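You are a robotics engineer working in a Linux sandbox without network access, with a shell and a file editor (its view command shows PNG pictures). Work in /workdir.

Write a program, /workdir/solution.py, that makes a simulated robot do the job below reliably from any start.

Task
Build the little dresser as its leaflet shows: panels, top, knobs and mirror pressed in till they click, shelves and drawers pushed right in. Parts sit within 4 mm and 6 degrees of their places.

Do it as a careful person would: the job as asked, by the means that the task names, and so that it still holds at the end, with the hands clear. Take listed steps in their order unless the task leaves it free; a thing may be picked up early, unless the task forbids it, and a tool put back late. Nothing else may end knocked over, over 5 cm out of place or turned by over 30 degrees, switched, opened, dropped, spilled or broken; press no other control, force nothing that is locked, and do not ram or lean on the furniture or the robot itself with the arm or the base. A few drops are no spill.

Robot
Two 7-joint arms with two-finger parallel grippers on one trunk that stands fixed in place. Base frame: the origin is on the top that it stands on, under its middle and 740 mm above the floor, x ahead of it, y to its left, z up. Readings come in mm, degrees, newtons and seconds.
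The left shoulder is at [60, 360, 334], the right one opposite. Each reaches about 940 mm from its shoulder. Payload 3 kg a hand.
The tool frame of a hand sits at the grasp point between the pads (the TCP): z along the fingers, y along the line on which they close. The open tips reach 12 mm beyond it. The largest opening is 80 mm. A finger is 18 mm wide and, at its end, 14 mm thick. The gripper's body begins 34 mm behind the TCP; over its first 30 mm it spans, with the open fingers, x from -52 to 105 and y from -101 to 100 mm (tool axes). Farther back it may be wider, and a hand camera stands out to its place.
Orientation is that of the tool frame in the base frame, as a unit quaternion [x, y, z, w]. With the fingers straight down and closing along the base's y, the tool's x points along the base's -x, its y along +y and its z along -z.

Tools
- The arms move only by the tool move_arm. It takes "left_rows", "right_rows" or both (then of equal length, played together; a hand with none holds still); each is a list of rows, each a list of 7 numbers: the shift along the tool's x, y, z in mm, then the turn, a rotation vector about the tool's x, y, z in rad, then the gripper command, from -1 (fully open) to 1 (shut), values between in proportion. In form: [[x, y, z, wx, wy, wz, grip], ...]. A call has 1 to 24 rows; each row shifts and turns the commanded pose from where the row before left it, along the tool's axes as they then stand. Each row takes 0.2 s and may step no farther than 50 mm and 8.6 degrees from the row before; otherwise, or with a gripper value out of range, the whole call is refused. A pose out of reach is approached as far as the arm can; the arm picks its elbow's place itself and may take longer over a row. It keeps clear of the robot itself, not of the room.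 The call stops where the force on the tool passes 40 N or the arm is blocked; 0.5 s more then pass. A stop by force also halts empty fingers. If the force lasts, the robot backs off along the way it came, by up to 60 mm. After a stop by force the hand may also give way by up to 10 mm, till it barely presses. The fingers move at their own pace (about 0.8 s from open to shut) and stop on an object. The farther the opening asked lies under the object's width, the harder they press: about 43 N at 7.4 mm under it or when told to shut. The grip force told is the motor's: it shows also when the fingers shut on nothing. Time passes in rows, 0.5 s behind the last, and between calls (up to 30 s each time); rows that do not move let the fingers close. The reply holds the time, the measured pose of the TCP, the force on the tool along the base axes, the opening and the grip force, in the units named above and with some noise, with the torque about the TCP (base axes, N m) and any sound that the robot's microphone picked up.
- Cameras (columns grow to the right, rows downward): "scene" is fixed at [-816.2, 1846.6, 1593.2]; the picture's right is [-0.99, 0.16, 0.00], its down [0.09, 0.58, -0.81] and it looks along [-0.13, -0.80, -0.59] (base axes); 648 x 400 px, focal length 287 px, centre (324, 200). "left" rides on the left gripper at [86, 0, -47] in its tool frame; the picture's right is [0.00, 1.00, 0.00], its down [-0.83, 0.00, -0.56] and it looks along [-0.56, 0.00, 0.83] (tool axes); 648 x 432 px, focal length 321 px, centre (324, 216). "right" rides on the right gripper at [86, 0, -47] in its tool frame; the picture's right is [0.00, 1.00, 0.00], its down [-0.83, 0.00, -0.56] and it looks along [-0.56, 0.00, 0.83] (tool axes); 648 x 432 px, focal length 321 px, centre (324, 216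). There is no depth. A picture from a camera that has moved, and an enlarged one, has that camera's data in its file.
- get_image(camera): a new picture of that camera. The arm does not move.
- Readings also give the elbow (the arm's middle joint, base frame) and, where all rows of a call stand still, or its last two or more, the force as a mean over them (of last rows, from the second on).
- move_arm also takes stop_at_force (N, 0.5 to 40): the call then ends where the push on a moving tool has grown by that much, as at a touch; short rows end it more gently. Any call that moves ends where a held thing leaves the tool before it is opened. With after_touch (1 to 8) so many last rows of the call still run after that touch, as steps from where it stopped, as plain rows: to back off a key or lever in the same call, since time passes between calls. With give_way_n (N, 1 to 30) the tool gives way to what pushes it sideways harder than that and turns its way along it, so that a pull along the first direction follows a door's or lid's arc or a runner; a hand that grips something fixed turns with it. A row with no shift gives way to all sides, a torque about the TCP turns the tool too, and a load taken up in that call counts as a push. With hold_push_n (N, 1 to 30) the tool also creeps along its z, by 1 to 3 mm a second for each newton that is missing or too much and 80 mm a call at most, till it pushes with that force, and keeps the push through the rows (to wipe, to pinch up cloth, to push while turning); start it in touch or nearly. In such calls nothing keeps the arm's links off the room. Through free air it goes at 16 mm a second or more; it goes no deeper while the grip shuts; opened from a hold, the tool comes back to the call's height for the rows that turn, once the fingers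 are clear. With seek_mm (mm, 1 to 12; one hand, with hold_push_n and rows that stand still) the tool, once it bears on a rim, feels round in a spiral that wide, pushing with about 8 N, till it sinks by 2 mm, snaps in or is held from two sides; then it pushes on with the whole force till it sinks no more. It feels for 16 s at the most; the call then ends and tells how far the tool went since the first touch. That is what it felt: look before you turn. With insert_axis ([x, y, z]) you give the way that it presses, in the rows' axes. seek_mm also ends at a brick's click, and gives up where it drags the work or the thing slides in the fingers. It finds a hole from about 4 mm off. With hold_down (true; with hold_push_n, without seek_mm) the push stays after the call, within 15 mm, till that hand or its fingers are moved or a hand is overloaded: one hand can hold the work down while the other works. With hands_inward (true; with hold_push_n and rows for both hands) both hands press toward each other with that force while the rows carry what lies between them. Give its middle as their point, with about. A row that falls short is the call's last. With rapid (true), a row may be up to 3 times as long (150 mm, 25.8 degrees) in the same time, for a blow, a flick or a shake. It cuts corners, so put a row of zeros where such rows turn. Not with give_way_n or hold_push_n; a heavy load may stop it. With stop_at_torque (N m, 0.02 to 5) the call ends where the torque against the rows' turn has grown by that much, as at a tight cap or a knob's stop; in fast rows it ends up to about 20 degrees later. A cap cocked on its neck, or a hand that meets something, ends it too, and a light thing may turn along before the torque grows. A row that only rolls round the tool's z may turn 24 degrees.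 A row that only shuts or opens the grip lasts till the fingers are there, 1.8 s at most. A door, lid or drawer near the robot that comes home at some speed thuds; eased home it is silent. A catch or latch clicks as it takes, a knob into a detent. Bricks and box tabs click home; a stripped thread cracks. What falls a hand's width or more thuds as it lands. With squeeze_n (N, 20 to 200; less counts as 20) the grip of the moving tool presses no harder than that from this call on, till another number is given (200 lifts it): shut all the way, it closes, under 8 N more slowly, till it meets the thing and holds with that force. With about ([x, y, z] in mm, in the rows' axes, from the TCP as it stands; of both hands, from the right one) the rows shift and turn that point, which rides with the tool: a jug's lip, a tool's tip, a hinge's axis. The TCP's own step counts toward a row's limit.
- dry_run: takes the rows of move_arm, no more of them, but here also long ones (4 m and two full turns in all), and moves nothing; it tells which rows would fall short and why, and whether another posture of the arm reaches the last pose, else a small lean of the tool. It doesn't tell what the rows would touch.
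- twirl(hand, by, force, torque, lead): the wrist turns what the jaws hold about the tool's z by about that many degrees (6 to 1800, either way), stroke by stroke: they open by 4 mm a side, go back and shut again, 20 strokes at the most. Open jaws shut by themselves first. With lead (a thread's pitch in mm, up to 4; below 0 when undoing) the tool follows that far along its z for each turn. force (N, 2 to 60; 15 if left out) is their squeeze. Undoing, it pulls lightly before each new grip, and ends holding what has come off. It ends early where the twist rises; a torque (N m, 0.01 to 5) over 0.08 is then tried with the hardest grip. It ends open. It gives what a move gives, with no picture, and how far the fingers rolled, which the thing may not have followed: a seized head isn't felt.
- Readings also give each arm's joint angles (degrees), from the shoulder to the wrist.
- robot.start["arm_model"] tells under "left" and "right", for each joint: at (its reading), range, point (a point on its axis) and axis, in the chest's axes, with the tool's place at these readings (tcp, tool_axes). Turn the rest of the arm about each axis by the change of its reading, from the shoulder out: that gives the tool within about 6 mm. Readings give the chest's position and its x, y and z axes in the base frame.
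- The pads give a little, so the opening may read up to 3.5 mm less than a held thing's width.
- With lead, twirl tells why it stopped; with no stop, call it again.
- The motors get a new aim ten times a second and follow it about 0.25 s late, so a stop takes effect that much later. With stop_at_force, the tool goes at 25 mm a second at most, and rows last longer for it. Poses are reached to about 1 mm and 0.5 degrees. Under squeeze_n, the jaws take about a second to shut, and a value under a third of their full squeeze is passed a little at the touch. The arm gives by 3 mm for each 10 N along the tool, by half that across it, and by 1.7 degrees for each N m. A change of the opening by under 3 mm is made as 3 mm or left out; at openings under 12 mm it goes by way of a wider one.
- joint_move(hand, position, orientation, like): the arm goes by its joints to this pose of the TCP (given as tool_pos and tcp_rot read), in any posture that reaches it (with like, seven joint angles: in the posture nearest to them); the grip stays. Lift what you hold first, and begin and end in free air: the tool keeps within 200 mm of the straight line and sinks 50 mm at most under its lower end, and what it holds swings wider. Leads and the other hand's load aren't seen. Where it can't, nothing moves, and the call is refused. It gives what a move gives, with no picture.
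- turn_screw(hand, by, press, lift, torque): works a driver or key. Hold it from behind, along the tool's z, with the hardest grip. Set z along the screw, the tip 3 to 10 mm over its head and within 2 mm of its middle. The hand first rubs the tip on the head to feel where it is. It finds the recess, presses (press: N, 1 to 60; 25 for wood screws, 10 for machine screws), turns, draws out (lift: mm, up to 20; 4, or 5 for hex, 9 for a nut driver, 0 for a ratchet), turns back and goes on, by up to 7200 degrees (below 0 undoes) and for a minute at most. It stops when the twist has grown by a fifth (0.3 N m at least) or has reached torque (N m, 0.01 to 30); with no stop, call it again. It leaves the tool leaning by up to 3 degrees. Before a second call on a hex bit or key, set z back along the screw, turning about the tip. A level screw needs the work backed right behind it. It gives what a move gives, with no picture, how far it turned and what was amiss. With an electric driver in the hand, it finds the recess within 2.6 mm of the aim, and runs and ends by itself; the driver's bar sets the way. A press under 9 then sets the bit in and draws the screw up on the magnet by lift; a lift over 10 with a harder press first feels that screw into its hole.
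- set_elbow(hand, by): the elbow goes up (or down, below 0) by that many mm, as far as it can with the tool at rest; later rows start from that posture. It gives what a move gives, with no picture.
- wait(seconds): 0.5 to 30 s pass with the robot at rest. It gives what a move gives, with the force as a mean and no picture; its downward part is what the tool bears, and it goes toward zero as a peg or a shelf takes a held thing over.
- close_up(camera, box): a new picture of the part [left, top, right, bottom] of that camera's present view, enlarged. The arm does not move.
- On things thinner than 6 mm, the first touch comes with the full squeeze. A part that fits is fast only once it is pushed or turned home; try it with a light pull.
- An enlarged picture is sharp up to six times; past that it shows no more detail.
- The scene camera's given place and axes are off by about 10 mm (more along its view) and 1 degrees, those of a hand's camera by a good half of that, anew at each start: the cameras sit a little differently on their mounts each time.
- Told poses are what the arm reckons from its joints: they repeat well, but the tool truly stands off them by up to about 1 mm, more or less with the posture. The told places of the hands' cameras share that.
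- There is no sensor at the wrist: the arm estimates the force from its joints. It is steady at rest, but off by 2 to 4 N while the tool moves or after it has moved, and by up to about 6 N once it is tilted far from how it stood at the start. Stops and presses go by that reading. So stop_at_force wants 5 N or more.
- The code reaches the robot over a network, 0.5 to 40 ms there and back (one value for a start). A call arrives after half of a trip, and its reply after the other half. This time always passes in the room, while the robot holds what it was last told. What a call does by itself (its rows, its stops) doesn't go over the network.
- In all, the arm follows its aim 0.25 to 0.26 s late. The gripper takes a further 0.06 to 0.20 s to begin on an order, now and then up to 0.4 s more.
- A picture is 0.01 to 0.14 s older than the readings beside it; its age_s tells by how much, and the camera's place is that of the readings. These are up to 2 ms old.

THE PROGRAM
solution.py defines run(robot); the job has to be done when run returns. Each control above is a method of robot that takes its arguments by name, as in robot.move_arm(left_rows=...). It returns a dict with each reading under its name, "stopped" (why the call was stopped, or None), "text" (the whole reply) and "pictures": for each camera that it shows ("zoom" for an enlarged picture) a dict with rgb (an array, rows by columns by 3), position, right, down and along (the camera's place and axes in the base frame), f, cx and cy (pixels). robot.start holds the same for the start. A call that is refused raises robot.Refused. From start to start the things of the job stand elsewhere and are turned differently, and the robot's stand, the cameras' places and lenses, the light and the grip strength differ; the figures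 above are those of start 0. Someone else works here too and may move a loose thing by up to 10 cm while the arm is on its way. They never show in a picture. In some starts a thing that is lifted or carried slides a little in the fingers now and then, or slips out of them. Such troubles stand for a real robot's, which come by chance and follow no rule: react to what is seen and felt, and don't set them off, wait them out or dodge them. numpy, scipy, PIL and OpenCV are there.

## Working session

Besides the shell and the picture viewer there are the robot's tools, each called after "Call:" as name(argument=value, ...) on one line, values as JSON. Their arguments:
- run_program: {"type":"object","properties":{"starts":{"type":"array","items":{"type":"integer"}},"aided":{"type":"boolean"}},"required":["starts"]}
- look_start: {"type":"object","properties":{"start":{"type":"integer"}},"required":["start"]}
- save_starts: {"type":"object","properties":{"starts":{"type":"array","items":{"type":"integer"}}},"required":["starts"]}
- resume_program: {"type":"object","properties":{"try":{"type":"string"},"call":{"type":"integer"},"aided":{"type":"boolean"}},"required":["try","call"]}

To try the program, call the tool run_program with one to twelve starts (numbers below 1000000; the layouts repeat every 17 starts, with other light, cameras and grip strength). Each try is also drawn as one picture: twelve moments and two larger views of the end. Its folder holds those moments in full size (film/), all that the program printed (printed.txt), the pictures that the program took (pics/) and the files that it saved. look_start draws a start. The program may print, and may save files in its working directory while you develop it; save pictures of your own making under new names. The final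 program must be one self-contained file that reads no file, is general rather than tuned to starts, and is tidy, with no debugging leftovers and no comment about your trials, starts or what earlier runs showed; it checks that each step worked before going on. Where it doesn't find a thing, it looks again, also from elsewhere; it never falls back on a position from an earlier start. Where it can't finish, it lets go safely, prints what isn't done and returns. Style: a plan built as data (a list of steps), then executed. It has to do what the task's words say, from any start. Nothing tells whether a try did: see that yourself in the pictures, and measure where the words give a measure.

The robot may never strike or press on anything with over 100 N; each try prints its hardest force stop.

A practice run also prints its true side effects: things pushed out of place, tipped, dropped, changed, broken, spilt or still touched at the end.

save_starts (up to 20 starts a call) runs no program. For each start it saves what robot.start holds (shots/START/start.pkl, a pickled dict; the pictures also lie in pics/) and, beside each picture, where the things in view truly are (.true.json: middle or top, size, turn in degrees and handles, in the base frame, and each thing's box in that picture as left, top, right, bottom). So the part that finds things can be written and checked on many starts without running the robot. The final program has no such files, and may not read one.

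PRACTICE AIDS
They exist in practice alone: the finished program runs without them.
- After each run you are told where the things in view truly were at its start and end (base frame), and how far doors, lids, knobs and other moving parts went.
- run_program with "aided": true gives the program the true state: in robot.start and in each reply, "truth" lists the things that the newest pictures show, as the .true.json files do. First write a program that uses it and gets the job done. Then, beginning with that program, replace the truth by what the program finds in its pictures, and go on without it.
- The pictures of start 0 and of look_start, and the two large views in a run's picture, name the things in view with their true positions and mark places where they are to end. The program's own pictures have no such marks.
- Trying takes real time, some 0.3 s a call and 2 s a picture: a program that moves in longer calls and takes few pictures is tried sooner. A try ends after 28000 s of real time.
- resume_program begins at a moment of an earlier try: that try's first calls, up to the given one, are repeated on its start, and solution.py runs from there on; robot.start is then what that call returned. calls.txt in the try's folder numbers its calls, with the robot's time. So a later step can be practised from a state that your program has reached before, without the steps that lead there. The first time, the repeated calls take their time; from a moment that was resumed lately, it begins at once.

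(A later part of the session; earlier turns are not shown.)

```bash
cd /workdir && sed -n 1,420p src/job.py
```

```text
# ---------------------------------------------------------------- how the parts are held

# T: the tool in the part's frame. short: how far from home the fingers have to let go of the part; None if it cannot be seated so.
Grip = namedtuple("Grip", "T width opening cost short")
# spare: more grips, for a part that has been dropped. entry: how far it goes into its seat. clear: from how high it is brought in.
Kind = namedtuple("Kind", "grips spare entry clear turns clicks")
# seat: the pose in the dresser, for a place in it. check: what else has to hold there. tumbles: the part will not stay as it is put.
Spot = namedtuple("Spot", "T seat cost check tumbles", defaults=(None, 0.0, lambda: True, False))
Option = namedtuple("Option", "cost hand grip postures spot")


def pinches(at, closings, leans, width, opening, cost=0.0, short=None, rest=HERE):
    """Grips from the +z of the frame rest, either way round. They close along its y turned by closings, and lean about that line."""
    return [Grip(inv(rest) @ shift(*at) @ turn("z", closing) @ turn("y", lean) @ DOWN @ turn("z", flip), width, opening, cost + abs(lean) / 15, short)
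            for closing in closings for lean in leans for flip in (0, 180)]


def boss_grips():
    """The top is seated only with the camera behind it, from where that sees the dresser."""
    return [grip._replace(short=0 if grip.T[1, 0] > 0 and grip.T[2, 0] < 0.6 else None) for grip in pinches((0, 24, 28), [90], LEANS, 46, 62)]


def top_grips():
    rims = [((x, y, 25), 0) for x in (0, -40, 40) for y in (-52.5, 52.5) if x or y < 0] + [((x, 0, 25), 90) for x in (-66.5, 66.5)]
    return boss_grips() + [grip for at, closing in rims for grip in pinches(at, [closing], [0], 3, 14, 4)]


def drawer_grips():
    """By the front, to seat a drawer that stands on its back; by a side wall, aslant, to stand it so; by any wall, to move it."""
    grips = [grip for x in (0, -25, 25) for grip in pinches((x, 18.5, -5), [0], [0], 37, 52, abs(x) / 10, 20.5)]
    for x in (-50, 50):
        for z, lean in ((-34, 45), (-44, 45), (-40, 38), (-32, 52)):
            grips += pinches((x, 28, z), [90], [lean], 3, 18, abs(lean - 45) / 15 - lean / 15)
        for y in (0, -18, 25):
            grips += pinches((x, y, 27), [90], (0, -15, 15), 3, 16, 1 + abs(y) / 20, rest=LYING_DRAWER)
    for x, (y, width) in itertools.product((0, -25, 25), ((42.8, 3), (-42, 5))):
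        grips += pinches((x, y, 28), [0], (0, -15, 15), width, 17, 1.5 + abs(x) / 20, rest=LYING_DRAWER)
    return grips


def knob_grips():
    """Along its axis or aslant, to seat a knob; from any side, to get a lying one out of a tight place."""
    grips = pinches((0, 0, 14.2), (0, 90, 45, 135), [0], 16, 28, short=0)
    for lean, z in ((45, 13.3), (52, 13), (60, 12.3)):
        grips += pinches((0, 7.9, z), [90], [lean], 16, 26, -2, 3)
    grips += pinches((0, 8.2, -1), [90], [135], 16, 26, -6)
    for closing, lean, aside in itertools.product(range(0, 180, 15), (0, -20, 20), (0, -5, 5)):
        square = closing % 90 == 0
        at = apply(turn("z", closing), (aside, 0, 14.5 + abs(lean) / 8))
        grips += pinches(at, [closing], [lean], 19, 27 if closing == 90 else 32, 1 + abs(aside) / 4 + (closing != 90) + 2 * (not square), rest=LYING_KNOB)
    return grips


def edge_grips(z, height, width, opening, slope=0):
    """Across the edges of a plate that lies on either face, with the fingertips just off the table. height: of the plate's middle at the grip."""
    rests = [shift(z=height) @ turn("x", sign * (90 + slope)) @ shift(z=-z) for sign in (1, -1)]
    return [grip for rest in rests for grip in pinches((0, 0, 12.8), [90], [0], width, opening, 2 + slope / 20, 2.5, rest)]


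def face_grips(places, thickness, short):
    """By the faces of a plate that leans somewhere: places are x, z and the leans from there, for one of its halves."""
    return [grip for x, z, leans in places for sign in (-1, 1)
            for grip in pinches((sign * x, 0, z), [0], np.multiply(sign, leans), thickness, thickness + 15, 3, short)]


def spare_panel_grips(half, thick, head):
    places = [(half - 7, 112, (0, 35, 60)), (half - 8, 105, (75, 100)), (half - 8, 62, (60, 90, 120)), (half - 8, 21, (90, 120)), (12, -9, (150, 180))]
    sloping = [grip for slope in (8, 14, 20, 27) for grip in edge_grips(133.5, 2.5 - slope / 10, head, head + 12, slope)]
    return edge_grips(132.7, thick / 2, head, head + 12) + sloping + face_grips(places, 5, 2.5)


def spare_drawer_grips():
    """By an end of the front, whichever way up the drawer lies; by a side wall, where it stands on its front."""
    ends = [(67.5, 7, 45), (67.5, 18.5, 45), (64.5, 18.5, 0), (67.5, 30, -45), (67.5, 18.5, -45)]
    grips = [Grip(shift(sign * x, y, -2.5) @ turn("z", -sign * (90 + lean)) @ turn("x", -90) @ DOWN @ turn("z", flip), 5, 16, 6, 30)
             for x, y, lean in ends for sign in (-1, 1) for flip in (0, 180)]
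    return grips + [grip for x in (-50, 50) for grip in pinches((x, 28, -55), [90], [135], 3, 18)]


PLATES = ("back", "side", "shelf", "mirror")
LEANS = (0, -15, 15, -30, 30, -42, 42)
PANEL_GRIPS = pinches((0, 0, 104), [0], [0], 5, 18, short=0) + pinches((0, 0, 116), [0], LEANS, 5, 18, 0.7, 0)
SHELF_GRIPS = [grip for x, z in ((0, 76), (0, 82), (-30, 82), (30, 82)) for grip in pinches((x, 0, z), [0], LEANS, 4, 16, abs(x) / 15 + z / 8 - 9.5, 0)]
MIRROR_GRIPS = [grip for x, z in ((0, 62), (0, 72), (-16, 67), (16, 67))
                for grip in pinches((x, 0, z), [0], LEANS + (-55, 55), 6, 18, abs(x) / 4 + z / 14 - 4.4, 0)]
SPARE_SIDE_GRIPS = [grip for a in (90, -90) for z, depth, closing, width, cost in ((62, 15.2, 0, 53, 8), (-11.8, 7, 90, 70, 12))
                    for grip in pinches((0, 0, depth), [closing], [0], width, width + 10, cost, rest=turn("x", a) @ shift(z=-z))]
SPARE_SHELF_GRIPS = face_grips([(46, 78, (30, 50, 70)), (50, 60, (50, 75))], 4, 45) + face_grips([(46, 70, (90,)), (46, 44, (60, 90))], 4, None)
SPARE_MIRROR_GRIPS = edge_grips(70, 3, 74, 80) + face_grips([(22, 52, (60, 85, 110)), (18, 32, (110, 140)), (0, 2, (170,))], 6, 2.5)
BLOCK_GRIPS = [grip for y in (0, -25, 25, -50, 50) for grip in pinches((0, y, 17), [90], LEANS[:3], 40, 50, abs(y) / 25)]
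TIP_GRIPS = [Grip(shift(0, 23, 169) @ turn("x", lean) @ DOWN @ turn("z", -90), 46, 58, 0, None) for lean in (48, 40)]
KINDS = {"back": Kind(PANEL_GRIPS, spare_panel_grips(61.5, 5, 40), 9, 70, (0, 180), True),
         "side": Kind(PANEL_GRIPS, spare_panel_grips(44, 12, 32) + SPARE_SIDE_GRIPS, 9, 150, (0, 180), True),
         "top": Kind(top_grips(), [], 8, 95, (0,), True),
         "shelf": Kind(SHELF_GRIPS, SPARE_SHELF_GRIPS, 88, 150, (0, 180), False),
         "drawer": Kind(drawer_grips(), spare_drawer_grips(), 84, 150, (0,), False),
         "knob": Kind(knob_grips(), [], 8, 70, range(0, 360, 30), True),
         "mirror": Kind(MIRROR_GRIPS, SPARE_MIRROR_GRIPS, 12, 80, (0, 180), True),
         "knob block": Kind(BLOCK_GRIPS, [], 0, 0, (), False)}


def tipped(angle):
    """The dresser tipped about the lower edge of its back. Where it leans too far to wedge, that edge slides forward to save room."""
    return shift(y=np.interp(angle, (60, 90), (54, -54))) @ turn("x", -angle) @ shift(y=-54)


def leaning(T):
    """By how many degrees the dresser is tipped back."""
    return np.degrees(np.arctan2(-T[2, 1], T[2, 2] + abs(T[2, 0])))


def tipping(start, end):
    """The dresser's poses while it is tipped from one angle to another, as a function of the first."""
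    return lambda T: [shift(z=1.5 * (a != end)) @ T @ inv(tipped(start)) @ tipped(a) for a in np.linspace(start, end, 10)[1:]]


def lifting(height):
    return lambda T: [shift(z=height) @ T]


FLAT_SHELF, UPRIGHT_SHELF = shift(y=44, z=2) @ turn("x", 90), shift(y=42)
BACKSTOPS = [turn("z", a) @ shift(x, -half - 44) for a, half, places in ((90, 66, (0, -35, 35, -70, 70)), (0, 118, (0,))) for x in places]
PRY_GRIPS = [Grip(inv(FLAT_SHELF) @ shift(y=-49, z=2.1) @ turn("x", 5) @ shift(y=24, z=12) @ DOWN @ turn("z", flip), 0, 48, 0, None) for flip in (0, 180)]


def prying(T):
    """How a fingertip moves that raises a flat shelf by one edge, as shifts of its pose T. It keeps pressing the other edge on a backstop that yields."""
    degrees = np.linspace(0, 89.3, 20)
    a, foot, radius = np.radians(degrees), np.interp(degrees, (0, 60), (94.5, 98)), np.interp(degrees, (50, 70), (88, 86.5))
    shifts = zip(foot - radius * np.cos(a) - 2 * np.sin(a), radius * np.sin(a) + 2 * np.cos(a) - 2)
    return [T @ inv(FLAT_SHELF) @ shift(0, y, z) @ FLAT_SHELF for y, z in shifts]


def footing(part):
    """The place on the table under the middle of a part."""
    return level(part.T @ shift(*part.shape.middle))


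def edge_on(part, grip):
    """Whether a grip is on the faces of a plate, so that the hand's camera sees only its edge."""
    return part.name in PLATES and grip.width < 10


def handy(T, spot):
    """Whether a hand may come to a spot pointing so: down to the table, or at least level to a seat."""
    return T[2, 2] < (-0.2 if spot.seat is None else 0.05)


class Planner(Scout):
    """Chooses hands, grips and places."""

    def __init__(self, robot):
        super().__init__(robot)
        self.grips, self.failures, self.homes, self.visited, self.latest, self.origin = {}, [], {}, [], None, None

    @property
    def tilting(self):
        """Whether a hand has the dresser in a grip for tipping it."""
        return self.dresser.parent in self.hands and any(self.grips[self.dresser.parent].T is grip.T for grip in TIP_GRIPS)

    @contextmanager
    def supposing(self, part, T, parent=None):
        was = part.local, part.parent
        part.put(T, parent)
        try:
            yield
        finally:
            part.local, part.parent = was

    def load(self, part, grip):
        return [(shape, inv(grip.T) @ T) for shape, T in self.room.riders(part)]

    def lift(self, part):
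        return lifting(70 if part.root is part and not (part.astray and part.name in PLATES) else 155)

    def pick_way(self, part, grip, motion):
        """Tool poses: for the last look, at the grip, and on with the part."""
        return [part.T @ grip.T @ shift(z=-90)] + [T @ grip.T for T in [part.T] + motion(part.T)]

    def lead(self, part, spot, height):
        """The part's pose at a height over its spot. A side keeps off the back panel till it is nearly down."""
        T = spot.T if spot.seat is None else self.dresser.T @ spot.seat
        return shift(*(-6 * (part.name == "side" and height > 12) * self.dresser.T[:3, 1])) @ shift(z=height) @ T

    def place_way(self, part, grip, spot):
        """Tool poses: over the spot, where the fingers let go, and away."""
        heights = (70, 0) if spot.seat is None else (KINDS[part.name].clear, grip.short)
        way = [self.lead(part, spot, height) @ grip.T for height in heights]
        return way + [way[-1] @ shift(z=-70)]

    def pickup(self, hand, part, grip, motion, lets_go=False):
        """The option of taking a part with this hand and grip, if there is one."""
        way = self.pick_way(part, grip, motion)
        way += [way[-1] @ shift(z=-105)] * lets_go
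        if min(T[2, 3] + 20 for T in way) < 0 or way[0][2, 2] > -0.2:
            return None
        spare = hand.fits(way[:2], grip.opening, [part.root])
        spare = spare > 0 and min(spare, hand.fits(way[1:], grip.opening, [part.root], skip=[part]))
        postures = spare > 0 and hand.postures(way, self.load(part, grip), [part] * lets_go)
        return Option(grip.cost + postures[0][0] + 1 / (spare + 1), hand, grip, postures, None) if postures else None

    def placing(self, pick, part, spot):
        """The option pick, continued to a spot, if that can be done."""
        way, load = self.place_way(part, pick.grip, spot), self.load(part, pick.grip)
        if not handy(way[0], spot):
            return None
        near = [] if spot.seat is None else [self.dresser]
        spare = pick.hand.fits(way[:2], pick.grip.opening, near, load, [part])
        spare = spare > 0 and min(spare, pick.hand.fits(way[1:], pick.grip.opening, near, skip=[part]))
        postures = spare > 0 and pick.hand.postures(way, load, [part])
        return pick._replace(cost=pick.cost + postures[0][0] + spot.cost + 1 / (spare + 1), spot=spot) if postures else None

    def grips_of(self, part):
        """The grips on a part, the cheapest first. The dresser is taken by its top or, without that, by its back."""
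        if part is not self.dresser:
            return self.ranked(KINDS[part.name].grips + KINDS[part.name].spare * part.astray, part)
        fitted = {thing.name: thing.local for thing in self.room.things if thing.parent is part and thing.fitted}
        name, grips = ("top", boss_grips()) if "top" in fitted else ("back", PANEL_GRIPS)
        return self.ranked([grip._replace(T=fitted[name] @ grip.T, short=None) for grip in grips if name in fitted], part)

    def ranked(self, grips, part):
        """The grips by their cost, which is raised where one like it has just failed on this part."""
        misses = lambda grip: sum(thing is part and np.abs(untwist(inv(T) @ grip.T)).max() < 14 for thing, T in self.failures)
        return sorted((grip._replace(cost=grip.cost + 4 * misses(grip)) for grip in grips), key=lambda grip: grip.cost)

    def picks(self, part, grips):
        """The ways of taking a part, or the one in which it is held."""
        if part.parent in self.hands:
            return [Option(0, part.parent, self.grips[part.parent]._replace(T=inv(part.local)), None, None)]
        return filter(None, (self.pickup(hand, part, grip, self.lift(part)) for grip in grips for hand in self.hands))

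    def transfer(self, part, spots, enough=99):
        """The best option of getting a part to one of the spots in one grip; the search ends with enough spots that will do."""
        found, picks = [], None
        for spot in spots:
            if picks is None:
                ending = spot.T if spot.seat is None else self.dresser.T @ spot.seat
                grips = [grip for grip in self.grips_of(part) if handy(ending @ grip.T, spot) and (spot.seat is None or grip.short is not None)]
                picks = self.picks(part, grips)
            picks, these = itertools.tee(picks)
            options, tried = [], 0
            for tried, pick in enumerate(itertools.islice(these, 12), 1):
                if pick.grip.cost + spot.cost + 3.5 > min((option.cost for option in found + options), default=np.inf):
                    break
                if spot.seat is None or pick.grip.short is not None:
                    options += filter(None, [self.placing(pick, part, spot)])
            if options and spot.check():
                found.append(min(options, key=lambda option: option.cost))
            if len(found) >= enough or not tried:
                break
        return min(found, key=lambda option: option.cost, default=None)

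    def seats(self, name, seat):
        """The spots in which a part may fill a seat. A knob's is wherever its drawer has settled."""
        holes = [drawer.local @ shift(y=18.5) for drawer in self.all("drawer") if drawer.fitted and name == "knob"]
        seat = next((hole for hole in holes if apart(hole, seat) < 8), seat)
        return [Spot(None, seat @ turn("z", a)) for a in KINDS[name].turns]

    def free_spots(self, part, rest, outline, rating, check):
        """Spots where a part may be set down as rest has it, with bare table under the points outline; the best rated first."""
        x, y, yaw = np.mgrid[40:620:20, -560:960:20, 0:360:15].reshape(3, -1)
        ground, spare = self.room.ground([part, *self.hands]), np.full(len(x), 45.0)
        c, s = np.cos(np.radians(yaw)), np.sin(np.radians(yaw))
        for u, v in outline:
            spare = np.minimum(spare, ground(np.c_[x + c * u - s * v, y + s * u + c * v, 0 * c]))
            x, y, yaw, c, s, spare = (values[spare > 7] for values in (x, y, yaw, c, s, spare))
        places = np.tile(HERE, (len(x), 1, 1))
        places[:, :2] = np.transpose([[c, -s, 0 * c, x], [s, c, 0 * c, y]], (2, 0, 1))
        costs = rating(places @ rest) + 25 / spare if len(x) else spare
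        for _ in range(60):
            if not np.isfinite(costs).any():
                return
            k = costs.argmin()
            yield Spot(places[k] @ rest, None, costs[k], lambda T=places[k] @ rest: self.holds_with(part, T, check))
            costs[(np.hypot(x - x[k], y - y[k]) < 45) & (np.abs((yaw - yaw[k] + 180) % 360 - 180) < 25)] += 3
            costs[k] = np.inf

    def holds_with(self, part, T, check):
        with self.supposing(part, T):
            return bool(check())

    def remoteness(self, places, best):
        """How awkward places are for the arms: far from the best distance to either base, or close to one."""
        distances = np.array([np.linalg.norm(places - hand.arm.points[0, :2], axis=1) for hand in self.hands])
        return (((distances - best) / 130) ** 2).min(0) + (300 - distances.min(0)).clip(0) / 30

    def stages(self, part, rest, check, tumbles=False):
        """Spots where a part can be set down to be gripped anew; with room to fall over if it tumbles."""
        def rating(places):
            places = places[:, :2, 3]
            away = lambda T: np.linalg.norm(places - T[:2, 3], axis=1)
            return self.remoteness(places, 520) + away(part.T) / 300 + away(self.dresser.T) / 400 + sum(3 * (away(T) < 80) for T in self.visited)
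        outline = apply(rest, self.room.whole(part).skin(25))[:, :2]
        if tumbles:
            outline = outline.mean(0) + max(part.shape.half.max() + 15, 35) * np.mgrid[-1:1:7j, -1:1:7j].reshape(2, -1).T
        return self.free_spots(part, rest, np.unique(outline.round(-1), axis=0), rating, check)

    def push_option(self, part):
        """The best way to set the closed fingertips on a part."""
        head = (0, 18.5 * (part.name == "drawer"), 12 if part.name == "top" else self.room.whole(part).boxes[:, 1, 2].max())
        grips = pinches(np.add(head, (0, 0, 14)), (0, 90), [0], 0, 0)
        if KINDS[part.name].clicks and self.room.need:
            grips += pinches(np.add(head, (0, 0, 16.7)), [0], (-25, 25, -40, 40), 0, 0)
        options = list(filter(None, (self.pickup(hand, part, grip, lambda T: []) for hand in self.hands for grip in grips)))
        if not options:
            raise Cramped(f"no hand gets at the {part.name}")
        return min(options, key=lambda option: option.cost)

    def tip_option(self, start, end):
        options = [self.pickup(hand, self.dresser, grip, tipping(start, end), True) for hand in self.hands for grip in self.ranked(TIP_GRIPS, self.dresser)]
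        return min(filter(None, options), key=lambda option: option.cost, default=None)

    def sites(self):
        """Spots where the dresser can be laid on its back, with all its seats in reach."""
        def rating(places):
            way = [tipped(a) @ TIP_GRIPS[0].T for a in range(0, 91, 15)]
            way = [way[0] @ shift(z=-90), *way, way[-1] @ shift(z=-90)]
            middles = (places @ tipped(90) @ shift(z=80))[:, :2, 3]
            return self.remoteness(middles, 480) + np.min([hand.screen(places, way, 58, [self.dresser]) for hand in self.hands], 0)
        outline = list(itertools.product(np.linspace(-68, 68, 6), np.linspace(-56, 120, 9)))
        return self.free_spots(self.dresser, HERE, outline, rating, self.workable)

    def workable(self):
        """Whether the dresser can be laid down where it stands, and be filled there."""
        arc = [self.dresser.T @ tipped(a) for a in (0, 30, 60, 70, 80, 90)]
        if self.room.gap(placed(arc, skin_balls(self.room.riders(self.dresser), 20)), self.room.bodies([self.dresser]), lift=50).min() < 6:
            return False
        if arc[0][2, 2] < 0.99 or not self.tip_option(0, 90):
            return False
        with self.supposing(self.dresser, arc[-1]):
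            near = [part for part in self.loose("shelf") + self.loose("drawer") if apart(part.T, arc[-1] @ shift(z=80)) < 300]
            return all(any(self.picks(part, self.grips_of(part))) for part in near) \
                and all(self.reachable(step.part, step.seat) for step in FILLING if self.loose(step.part))

    def loose(self, name):
        return [part for part in self.all(name) if not part.fitted]

    def reachable(self, name, seat):
        """Whether some hand can put a part of this kind into a seat, even one that it had to take lying down."""
        part = self.loose(name)[0]
        if name == "shelf":
            return self.transfer(part, self.seats(name, seat), 1)
        picks = [Option(0, hand, grip, None, None) for grip in KINDS[name].grips if grip.short for hand in self.hands]
        return any(self.placing(pick, part, spot) for pick in picks for spot in self.seats(name, seat))

    def next_move(self, part, seat):
        """The option that seats a part or, failing that, brings it a step nearer to that."""
        seating = lambda enough=1: self.transfer(part, self.seats(part.name, seat), enough)
        raising = lambda enough=1: self.transfer(part, self.stages(part, STANDING_DRAWER, seating), enough)
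        aslant = lambda: any(self.picks(part, [grip for grip in self.grips_of(part) if 0.5 < -grip.T[2, 2] < 0.9]))
        if part.name == "drawer":
            return seating(99) or raising(2) or self.transfer(part, self.stages(part, LYING_DRAWER, aslant), 2)
        flat = shift(z=part.shape.half[1]) @ turn("x", np.copysign(90, part.T[2, 1])) @ shift(*-part.shape.middle)
        rest = {"top": HERE, "knob": shift(z=2.5 * (part.parent in self.hands)) @ LYING_KNOB}.get(part.name, flat if part.astray and part.name != "shelf" else None)
        return seating(99) or rest is not None and self.transfer(part, self.stages(part, rest, seating), 1)

    def unloading(self, part):
        """The option of leaving a part on the table anyhow, to be taken anew from where it then lies. A plate is made to fall flat."""
        for pick in itertools.islice(self.picks(part, self.grips_of(part)), 6):
            for tilt in (35, 20) if edge_on(part, pick.grip) else (0, 20):
                rest = turn("x", tilt) @ DOWN @ inv(pick.grip.T)
                corners = apply(rest, part.shape.boxes.reshape(-1, 3))
                for spot in self.stages(part, shift(*-corners.mean(0)[:2], -corners[:, 2].min()) @ rest, lambda: True, True):
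                    option = self.placing(pick, part, spot._replace(tumbles=True))
                    if option:
                        return option

    def detours(self, part, goal):
        """Places by way of which the footing of a part gets to goal, with the part clear of all else; the most direct first."""
        start, rng, bodies = footing(part), np.random.default_rng(0), self.room.bodies([part])
        outline = skin_balls([(shape, inv(start) @ part.T @ T) for shape, T in self.room.riders(part)], 15)
        for spread in range(160):
            via = shift(*rng.normal(0, spread, 2)) @ start @ turn("z", rng.normal(0, spread))
            spare = self.room.gap(placed(trace([start, via, goal], 8, 6), outline), bodies, lift=50)
            if spare.min() >= min(3, spare[0] - 1):
                yield via

    def skimming(self, option, part):
        """The option and the motion for carrying a thing to its spot just off the table, where that will do."""
        if option.spot.seat is None and not part.parent and min(part.T[2, 2], option.spot.T[2, 2]) > 0.999 and part.T[2, 3] < 2:
            start, goal = footing(part), level(option.spot.T @ inv(part.T) @ footing(part))
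            for via in itertools.islice(self.detours(part, goal), 12):
                motion = lambda T: [shift(z=12) @ place @ inv(start) @ T for place in trace([start, via, goal], 30, 8)]
                pick = self.pickup(option.hand, part, option.grip, motion, True)
                if pick:
                    return pick, motion
        return None, None

    def sliding(self, part, goal):
        """An option and its motion for sliding a flat shelf along till its footing is at goal."""
        start, face = footing(part), turn("x", 90 * np.sign(part.T[2, 1])) @ shift(z=-44)
        grips = [grip for y in (0, -22, 22) for grip in pinches((0, y, 15), [90], [0], 0, 76, rest=face)]
        grips += [grip for x in (0, -25, 25) for grip in pinches((x, 0, 15), [0], [0], 0, 52, rest=face)]
        for via in itertools.islice(self.detours(part, goal), 4):
            motion = lambda T: [place @ inv(start) @ T for place in (via, goal)]
            option = next(filter(None, (self.pickup(hand, part, grip, motion, True) for grip in grips for hand in self.hands)), None)
            if option:
                return option, motion
        return None, None

    def touches(self, part, points, headings, lean, back=None):
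        """Grips with the closed fingertips all but on a part: they aim at the points, and come along their own axis or from the direction back."""
        for point, heading, roll in itertools.product(points, headings, (0, 180, 90, 270)):
            tool = shift(*point) @ turn("z", heading) @ turn("y", lean) @ shift(z=12) @ DOWN @ turn("z", roll)
            tools = [shift(*k * (-tool[:3, 2] if back is None else back)) @ tool for k in range(0, 110, 2)]
            gaps = self.room.gap(placed(tools, finger_balls(0)), [(part.shape, part.T)], False)
            if gaps.min() < 0 and gaps[-1] > 3:
                yield Grip(inv(part.T) @ tools[np.flatnonzero(gaps <= 3)[-1] + 1], 0, 0, 0, None)

    def drags(self, part):
        """Where there is room to press the closed fingertips on the face of a lying plate, the most central first."""
        if part.name not in PLATES or abs(part.T[2, 1]) < 0.8:
            return []
        offsets = sorted(itertools.product((0, -0.6, 0.6), [0], (0, -0.6, 0.6)), key=np.linalg.norm)
        points = apply(part.T, part.shape.middle + part.shape.half * offsets)
        grips = itertools.chain(self.touches(part, points, (0, 30, 60), 0), self.touches(part, points, range(0, 360, 30), 25))
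        return list(itertools.islice((grip for grip in grips if self.hands[0].fits(self.pick_way(part, grip, lambda T: []), 0, [part]) > 0), 100))
```

```bash
cd /workdir && sed -n 420,760p src/job.py
```

```text
    def escapes(self, part):
        """Straight shifts of a part, the best first: to where it can be taken, or else to where it has room and has not been."""
        ground, bodies, skin = self.room.ground([part, *self.hands]), self.room.bodies([part]), skin_balls([(part.shape, part.T)], 15)
        here, lying, ways = footing(part), bedded(part.shape, part.T, 35, 60), []
        for heading, far in itertools.product(range(0, 360, 20), (50, 90, 140, 200, 270)):
            way = far * (here @ turn("z", heading))[:3, 0]
            spare = self.room.gap(placed([shift(*k * way) for k in np.linspace(0, 1, far // 8)], skin), bodies, lift=50)
            if spare.min() > min(spare[0], 0) - 8 and spare[-1] > min(spare[0], 3) and all(apart(shift(*way) @ here, T) > 45 for T in self.visited):
                takeable = self.holds_with(part, shift(*way) @ lying, lambda: spare[-1] > 3 and any(self.picks(part, self.grips_of(part))))
                cost = self.remoteness((here[:3, 3] + way)[None, :2], 480)[0] - ground(skin[:, :3] + way).mean() / 4 + far / 100 - 20 * takeable
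                ways.append((cost, way))
        return [way for _, way in sorted(ways, key=lambda pair: pair[0])]

    def pushes(self, part, way):
        """Where the closed fingertips may be set against a part to push it along way."""
        middle, heading = apply(part.T, part.shape.middle), np.degrees(np.arctan2(way[1], way[0]))
        return [grip for rise, lean in itertools.product((-1, 15, -12), (0, -20))
                for grip in self.touches(part, [(*middle[:2], max(middle[2] + rise, 1 - lean / 5))], [heading], lean, -unit(way))]

    def shoving(self, part):
        """For getting a part out of a tight place: an option, its motion, and whether the fingertips drag the part or push it.

        A plate that lies on something is rather pushed, as dragging takes that along."""
        drags, ways = self.drags(part), self.escapes(part)
        tries = list(itertools.product(ways, (True, False)))
        if apply(part.T, part.shape.middle)[2] > 12:
            tries.sort(key=lambda pair: pair[1])
        for way, dragging in tries:
            motion = lambda T: [shift(*way) @ T]
            for grip, hand in itertools.product(drags if dragging else self.pushes(part, way), self.hands):
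                option = self.pickup(hand, part, grip, motion, True)
                if option:
                    return option, motion, dragging
        return None, None, False

    def pry_option(self, part):
        options = [self.pickup(hand, part, grip, prying, True) for hand in self.hands for grip in self.ranked(PRY_GRIPS, part)]
        return min(filter(None, options), key=lambda option: option.cost, default=None)

    def backstops(self, part):
        """The footings along the panel block at which a shelf can be stood up, first the near ones where that has not been tried."""
        block, ground = self.all("panel block")[0], self.room.ground([part, *self.hands])
        effort = lambda place: apart(place, footing(part)) + 100 * sum(apart(place, T) < 25 for T in self.visited)
        for place in sorted((block.T @ turn("z", a) @ T for a in (0, 180) for T in BACKSTOPS), key=effort):
            if ground(apply(place @ shift(y=-8) @ FLAT_SHELF, SHELF.skin(15))).min() > 3 \
                    and self.holds_with(part, place @ FLAT_SHELF, lambda: self.pry_option(part)) \
                    and self.holds_with(part, place @ UPRIGHT_SHELF, lambda: any(self.picks(part, SHELF_GRIPS))):
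                yield place

    def is_seated(self, part, seat):
        """Whether a part sticks in a seat, home or not."""
        offs = [untwist(inv(self.dresser.T @ spot.seat) @ part.T) for spot in self.seats(part.name, seat)]
        return any((np.abs(off) < (3, 7 if part.name == "drawer" else 3, KINDS[part.name].entry - 3, 7, 7, 16)).all() for off in offs)

    def asides(self, block, check):
        """Spots for a block that leave it near its first place."""
        places = [self.homes.get(block, block.T) @ shift(x, y) for x, y in ((-36, 0), (36, 0), (-25, -25), (25, 25), (-25, 25), (25, -25), (0, 0))]
        bare = lambda: self.room.gap(placed([block.T], skin_balls([(block.shape, HERE)], 8)), self.room.bodies([block]), lift=50)[0] > 2
        return [Spot(T, None, 0, lambda T=T: self.holds_with(block, T, lambda: bare() and check())) for T in places]

    def clearings(self, parts, seat):
        """(option, thing) for moving a thing that keeps the hands from one of the parts or from their seat."""
        if parts[0].parent in self.hands or not self.room.need:
            return
        block = self.all("knob block")[0]
        for part in parts:
            takeable = lambda: any(self.picks(part, self.grips_of(part)))
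            if apart(part.T, block.T) < 150 and not takeable():
                yield self.transfer(block, self.asides(block, takeable), 1), block
        if self.dresser.T[2, 2] > 0.9:
            seating = lambda: self.transfer(parts[0], self.seats(parts[0].name, seat), 1)
            yield self.transfer(self.dresser, itertools.islice(self.stages(self.dresser, HERE, seating), 20), 1), self.dresser


# ---------------------------------------------------------------- building

class Builder(Planner):
    """Carries the steps out."""

    # -- taking and setting down

    def grasp(self, option, part, motion):
        """Looks at a part once more and grips it, in a posture from which it can be moved as motion says."""
        hand, grip = option.hand, option.grip
        hand.enter(self.pick_way(part, grip, motion), option.postures)
        hand.open(grip.opening)
        view = hand.look(self.room.corners(part), 20)
        self.measure(part.root, [view])
        if part.root is not part and not self.adjust(part, view, (0.7, 0.4, 0.3, 0.4, 0.3, 0.3)):
            raise Missing(part)
        T = part.T
        self.failures.append((part, grip.T))
        hand.glide(T @ grip.T @ shift(z=-28), step=15, stop_at_force=15)
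        hand.settle(T @ grip.T @ shift(z=-28))
        if not hand.move(hand.aim @ shift(z=28), step=5, stop_at_force=10):
            if apart(hand.T, T @ grip.T) > 2.5:
                raise Trouble(f"something keeps the fingers from the {part.name}")
            hand.move(hand.aim @ shift(z=-0.5))
        hand.open(0)
        log("grip", part.name, hand.name, hand.width, untwist(inv(T @ grip.T) @ hand.T))
        if not abs(hand.width - grip.width) < 5.5 or hand.width < 1.2:
            self.let_go(hand, grip.opening)
            raise Trouble(f"the {part.name} is not between the fingers")
        off = untwist(inv(T @ grip.T) @ hand.T) * (1, 0, 1, 0, 1, 0)
        part.local, part.parent, self.grips[hand] = inv(grip.T @ twist(off)), hand, grip
        self.origin = T[:2, 3]
        self.failures.clear()

    def check_hold(self, hand):
        part = hand.held
        if hand.width < max(1.2, self.grips[hand].width - 8):
            log("LOST", part.name, hand.width, self.sounds[-2:])
            part.put(part.T)
            raise Missing(part, self.origin, (self.origin + part.T[:2, 3]) / 2)

    def regard(self, hand, view=None, limit=6):
        """Corrects how the part lies in the fingers. Tells whether that is as before, within limit mm and degrees.

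        Edge-on, a panel shows little of that and other plates nothing; nor does the dresser as it is tipped. A knob that cannot be made out is no longer fit to be seated so."""
        self.check_hold(hand)
        part, before, grip = hand.held, hand.held.local, self.grips[hand]
        narrow = edge_on(part, grip)
        covered = part.shape.round and hidden((hand.T @ hand.camera)[:3, 3], apply(part.T, part.shape.points), self.around(part)).mean() > 0.2
        if narrow and part.name in ("shelf", "mirror") or part.name == "knob" and grip.short is None or covered or self.tilting:
            return True
        shape, others = self.room.whole(part), self.around(part) * (not part.shape.round)

        def fits(view, tries):
            return [Fit(shape, hand.T @ turn("y", a) @ before, [view], (slide, 0.3, slide * (slide > 2 or not shape.round), 0.4, swing, 0.4),
                        others, inv(before) @ turn("y", -61)) for a, slide, swing in tries]
        kept, slid = fits(view or hand.look(self.room.corners(part), 20), [(0, 0.4, 0.3) if narrow else (0, 1.5, 1.5), (0, 6, 4)])
        fit = slid if slid.weight > kept.weight + (0.08 if narrow or shape.round else 0.02) else kept
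        if fit.score < 0.58 and not shape.round:
            fit = max([fit, *fits(hand.look(), [(a, 7, 4) for a in range(-80, 81, 10)])], key=lambda other: other.weight + 0.08 * (other is fit))
        log("in hand", part.name, fit.score, untwist(inv(hand.T) @ fit.T @ inv(before)))
        if shape.round and fit.score < 0.52:
            self.grips[hand] = grip._replace(short=None)
            return False
        if fit.score > 0.45:
            part.put(fit.T, hand)
        return np.abs(untwist(part.local @ inv(before))).max() < limit

    def verify_hold(self, hand, view=None, limit=6):
        if not self.regard(hand, view, limit):
            raise Trouble(f"the {hand.held.name} has slid in the fingers")

    def let_go(self, hand, opening):
        hand.aim = hand.T
        hand.open(opening)
        hand.glide(hand.aim @ shift(z=-25), step=10)
        hand.glide(hand.aim @ shift(z=-45))

    def set_down(self, hand, part, spot, height=30):
        hand.glide(shift(z=height) @ spot.T @ inv(part.local), stop_at_force=12)
        self.verify_hold(hand, limit=6 if height > 12 else 18)
        hand.settle(shift(z=12) @ spot.T @ inv(part.local), part.local)
        hand.move(shift(z=-12.5) @ hand.aim, step=3, stop_at_force=10)
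        self.check_hold(hand)
        log("set down", untwist(inv(spot.T) @ part.T))
        if part.T[2, 3] - spot.T[2, 3] > (12 if spot.tumbles or part.name == "knob" else 3):
            raise Trouble(f"the {part.name} does not come down on the table")
        part.put(shift(*(part.T - spot.T)[:2, 3]) @ spot.T)
        self.let_go(hand, max(45 * spot.tumbles, self.grips[hand].opening))
        if spot.tumbles:
            self.visited.append(spot.T)
            raise Missing(part)
        view = hand.look(self.room.corners(part), 20)
        if part.name == "knob":
            fit = self.knob_at(self.room.corners(part).mean(0), view, self.around(part))
            log("knob now", fit.score, untwist(inv(part.T) @ fit.T))
            if fit.score < 0.55:
                raise Missing(part)
            part.put(fit.T)
        self.measure(part, [view])

    # -- parts that the jaws cannot take as they lie

    def drag(self, hand, way):
        """Presses the fingertips on what lies under the first pose of way, and takes that along through the others."""
        hand.glide(way[0] @ shift(z=-12), stop_at_force=12)
        hand.move(way[0] @ shift(z=12), step=2, stop_at_force=8)
        touch = inv(way[0]) @ hand.T
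        hand.move(*[T @ touch for T in way[1:]], step=10, angle=6, hold_push_n=10)
        log("dragged", untwist(touch), untwist(inv(way[-1]) @ hand.T), hand.read("ft_force"))
        hand.aim = hand.T

    def shove(self, part):
        """Moves a part aside with the fingertips, and sees where that and what it lay against have gone. Tells whether there was a way."""
        option, motion, dragging = self.shoving(part)
        if not option:
            return False
        hand, way = option.hand, self.pick_way(part, option.grip, motion)
        log("shove", part.name, dragging, untwist(way[1]), (way[2] - way[1])[:3, 3])
        hand.open(0)
        hand.enter(way, option.postures)
        if dragging:
            self.drag(hand, way[1:])
        elif hand.move(way[1] @ shift(z=-30)) and hand.move(way[1], step=5, stop_at_force=10):
            hand.move(way[2], step=5, stop_at_force=10)
        self.visited.append(footing(part))
        part.put(motion(part.T)[-1])
        hand.move(hand.aim @ shift(z=-105))
        self.find_again(part)
        for block in self.all("panel block") + self.all("knob block"):
            if apart(block.T, self.visited[-1]) < 2 * block.shape.half.max():
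                self.measure(block, [self.overlook(block.T[:2, 3]).look(self.room.corners(block), 40)])
        return True

    def slide(self, part, goal):
        """Drags a flat shelf along till its footing is at goal. Tells whether there was a way."""
        option, motion = self.sliding(part, goal)
        if not option:
            return False
        hand = option.hand
        hand.enter(self.pick_way(part, option.grip, motion), option.postures)
        hand.open(option.grip.opening)
        self.measure(part, [hand.look(self.room.corners(part), 20)])
        self.drag(hand, self.pick_way(part, option.grip, motion)[1:])
        hand.glide(hand.aim @ shift(z=-105))
        part.put(motion(part.T)[-1])
        self.measure(part, [hand.look(self.room.corners(part), 25)])
        return True

    def pry(self, part, place):
        """Pushes a flat shelf to a place along the panel block, and raises it there by its other edge. Tells whether a hand could."""
        block, option = self.all("panel block")[0], self.pry_option(part)
        if not option:
            return False
        hand, place = option.hand, inv(block.T) @ place

        def measure_both():
            view = hand.look(np.vstack([self.room.corners(part), self.room.corners(block)]))
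            self.measure(block, [view])
            self.measure(part, [view])
        hand.enter(self.pick_way(part, option.grip, prying), option.postures)
        hand.open(option.grip.opening)
        measure_both()
        place, start = block.T @ place, bedded(SHELF, part.T) @ option.grip.T
        log("lies", untwist(inv(place) @ footing(part)))
        self.failures.append((part, option.grip.T))
        self.visited.append(place)
        hand.glide(shift(z=15) @ start, step=15, stop_at_force=15)
        hand.settle(shift(z=15) @ start)
        hand.move(shift(z=-15) @ hand.aim, step=3, stop_at_force=8)
        hand.settle(start)
        hand.move(*[hand.aim @ inv(start) @ T @ option.grip.T for T in prying(place @ FLAT_SHELF)], step=4, stop_at_force=20)
        hand.glide(shift(z=6) @ hand.aim, step=1)
        hand.glide(hand.aim @ shift(z=-100))
        part.put(place @ UPRIGHT_SHELF)
        measure_both()
        return True

    def stand_up(self, part):
        """A flat shelf is too wide for the jaws: slides it to the panel block, or pries it up there. Tells whether anything was done."""
        if part.name != "shelf" or abs(part.T[2, 1]) < 0.998 or part.T[2, 3] > 5:
            return False
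        for place in self.backstops(part):
            alike = [part.T @ shift(z=44) @ turn(axis, 180) @ shift(z=-44) for axis in "xyz"]
            part.put(bedded(SHELF, max([part.T, *alike], key=lambda T: np.trace(inv(place @ FLAT_SHELF) @ T)), 5, 5))
            off = untwist(inv(place) @ part.T @ inv(FLAT_SHELF))
            if self.pry(part, place @ shift(x=off[0])) if (np.abs(off[[0, 1, 5]]) < (18, 20, 10)).all() else self.slide(part, place @ shift(y=-8)):
                return True
        return False

    # -- fitting

    def press(self, hand, most, deepest, relax=True):
        """Down in small steps till it clicks, bears with most newtons, or the TCP is at deepest."""
        heard = len(self.sounds)
        while hand.read("ft_force")[2] - min(self.tare, 2) < most and hand.T[2, 3] > deepest and hand.T[2, 3] - hand.aim[2, 3] < 16:
            if not hand.move(shift(z=-1.5) @ hand.aim) or self.clicked(heard):
                break
            log("  press", hand.T[2, 3] - deepest, hand.read("ft_force")[2] - self.tare)
        if relax:
            hand.move(hand.T)

    def right_itself(self, hand):
        """Eases the grip for a moment, so that a part that is cocked in its seat can settle."""
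        hand.open(self.grips[hand].opening)
        hand.open(0)

    def clicked(self, since):
        return any("snap" in sound for sound in self.sounds[since:])

    def look_from_aside(self, hand, part, spot):
        """Has the other hand see how a held part stands to its seat. Tells whether it could."""
        seat, other = self.lead(part, spot, 0), hand.other
        points = np.vstack([self.room.corners(part), self.room.corners(self.dresser)])
        facing = np.degrees(np.arctan2(seat[1, 1], seat[0, 1]))
        bearings = sorted(facing + np.array([25, -25, 155, 205, 55, -55, 125, 235]), key=lambda a: turn("z", a)[:3, 0] @ hand.T[:3, 2])
        with hand.keeping_still():
            if other.held or not other.watch((part.T + seat)[:3, 3] / 2 + (0, 0, 20), bearings, (35, 55), hand.q):
                return False
            view = other.look(points)
            other.park()
        self.measure(self.dresser, [view])
        pivot, before = inv(part.local), part.T
        fits = [Fit(part.shape, part.T, [view], (slide, 1, slide, 0.4, swing, 0.4), self.around(part), pivot) for slide, swing in ((1.5, 1), (5, 5), (5, 15))]
        fit = max(fits, key=lambda fit: fit.proof)
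        log("aside", fit.score, untwist(inv(before) @ fit.T))
        if fit.score > 0.5:
            part.put(fit.T, hand)
        if np.abs(untwist(inv(before) @ part.T)[3:]).max() > 8:
            raise Trouble(f"the {part.name} has swung in the fingers")
        return fit.score > 0.5

    def line_up(self, hand, part, spot, views, aside):
        """Brings a part right over its seat by sight: with the views so far and one more, or by the other hand's camera. Tells whether it got there."""
        kind, tool = KINDS[part.name], lambda height: self.lead(part, spot, height) @ inv(part.local)
        hand.glide(tool(kind.entry + 22))
        if not (aside and self.look_from_aside(hand, part, spot)):
            near = hand.look(np.vstack([self.room.corners(part), apply(self.lead(part, spot, 0), part.shape.boxes.reshape(-1, 3))]), 25)
            self.verify_hold(hand, near)
            if self.shows(hand, self.dresser):
                self.measure(self.dresser, views + [near], 1.5)
        if not hand.move(tool(kind.entry + 14), tool(max(kind.entry + 3.1, 12.1 * (part.name == "side"))), step=4, stop_at_force=10):
            return False
        hand.glide(tool(kind.entry + 2.5), step=3)
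        hand.settle(tool(kind.entry + 2.5), part.local @ shift(z=-min(kind.entry, 12) * (part.name != "shelf") - 77 * (part.name == "drawer")))
        return True

    def feel_in(self, hand, part, spot, seek):
        """Lowers a part into its seat, and presses it home or as far as the fingers can go. Tells whether it went."""
        kind, short, heard = KINDS[part.name], self.grips[hand].short, len(self.sounds)
        height = lambda: (part.T - self.lead(part, spot, 0))[2, 3]
        descend = lambda to, step, force: hand.move(shift(z=to - height()) @ hand.aim, step=step, stop_at_force=force)
        self.tare = hand.read("ft_force")[2]
        descend(max(kind.entry - 6, short), 2, 8)
        log("entered", height(), hand.read("ft_force"))
        if height() > kind.entry - 3 and seek and not self.clicked(heard):
            hand.move(hand.aim, hand.aim, hold_push_n=10, seek_mm=4, insert_axis=(-hand.aim[2, :3]).tolist())
            hand.aim = hand.T
            log("seek", height(), self.reading["stopped"])
        if height() < kind.entry - 3:
            for force in (8, 16):
                if height() > short + 4 and descend(short + 3, 5, force):
                    break
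            if short:
                descend(short, 2, 10)
            elif height() < 5 and not self.clicked(heard):
```

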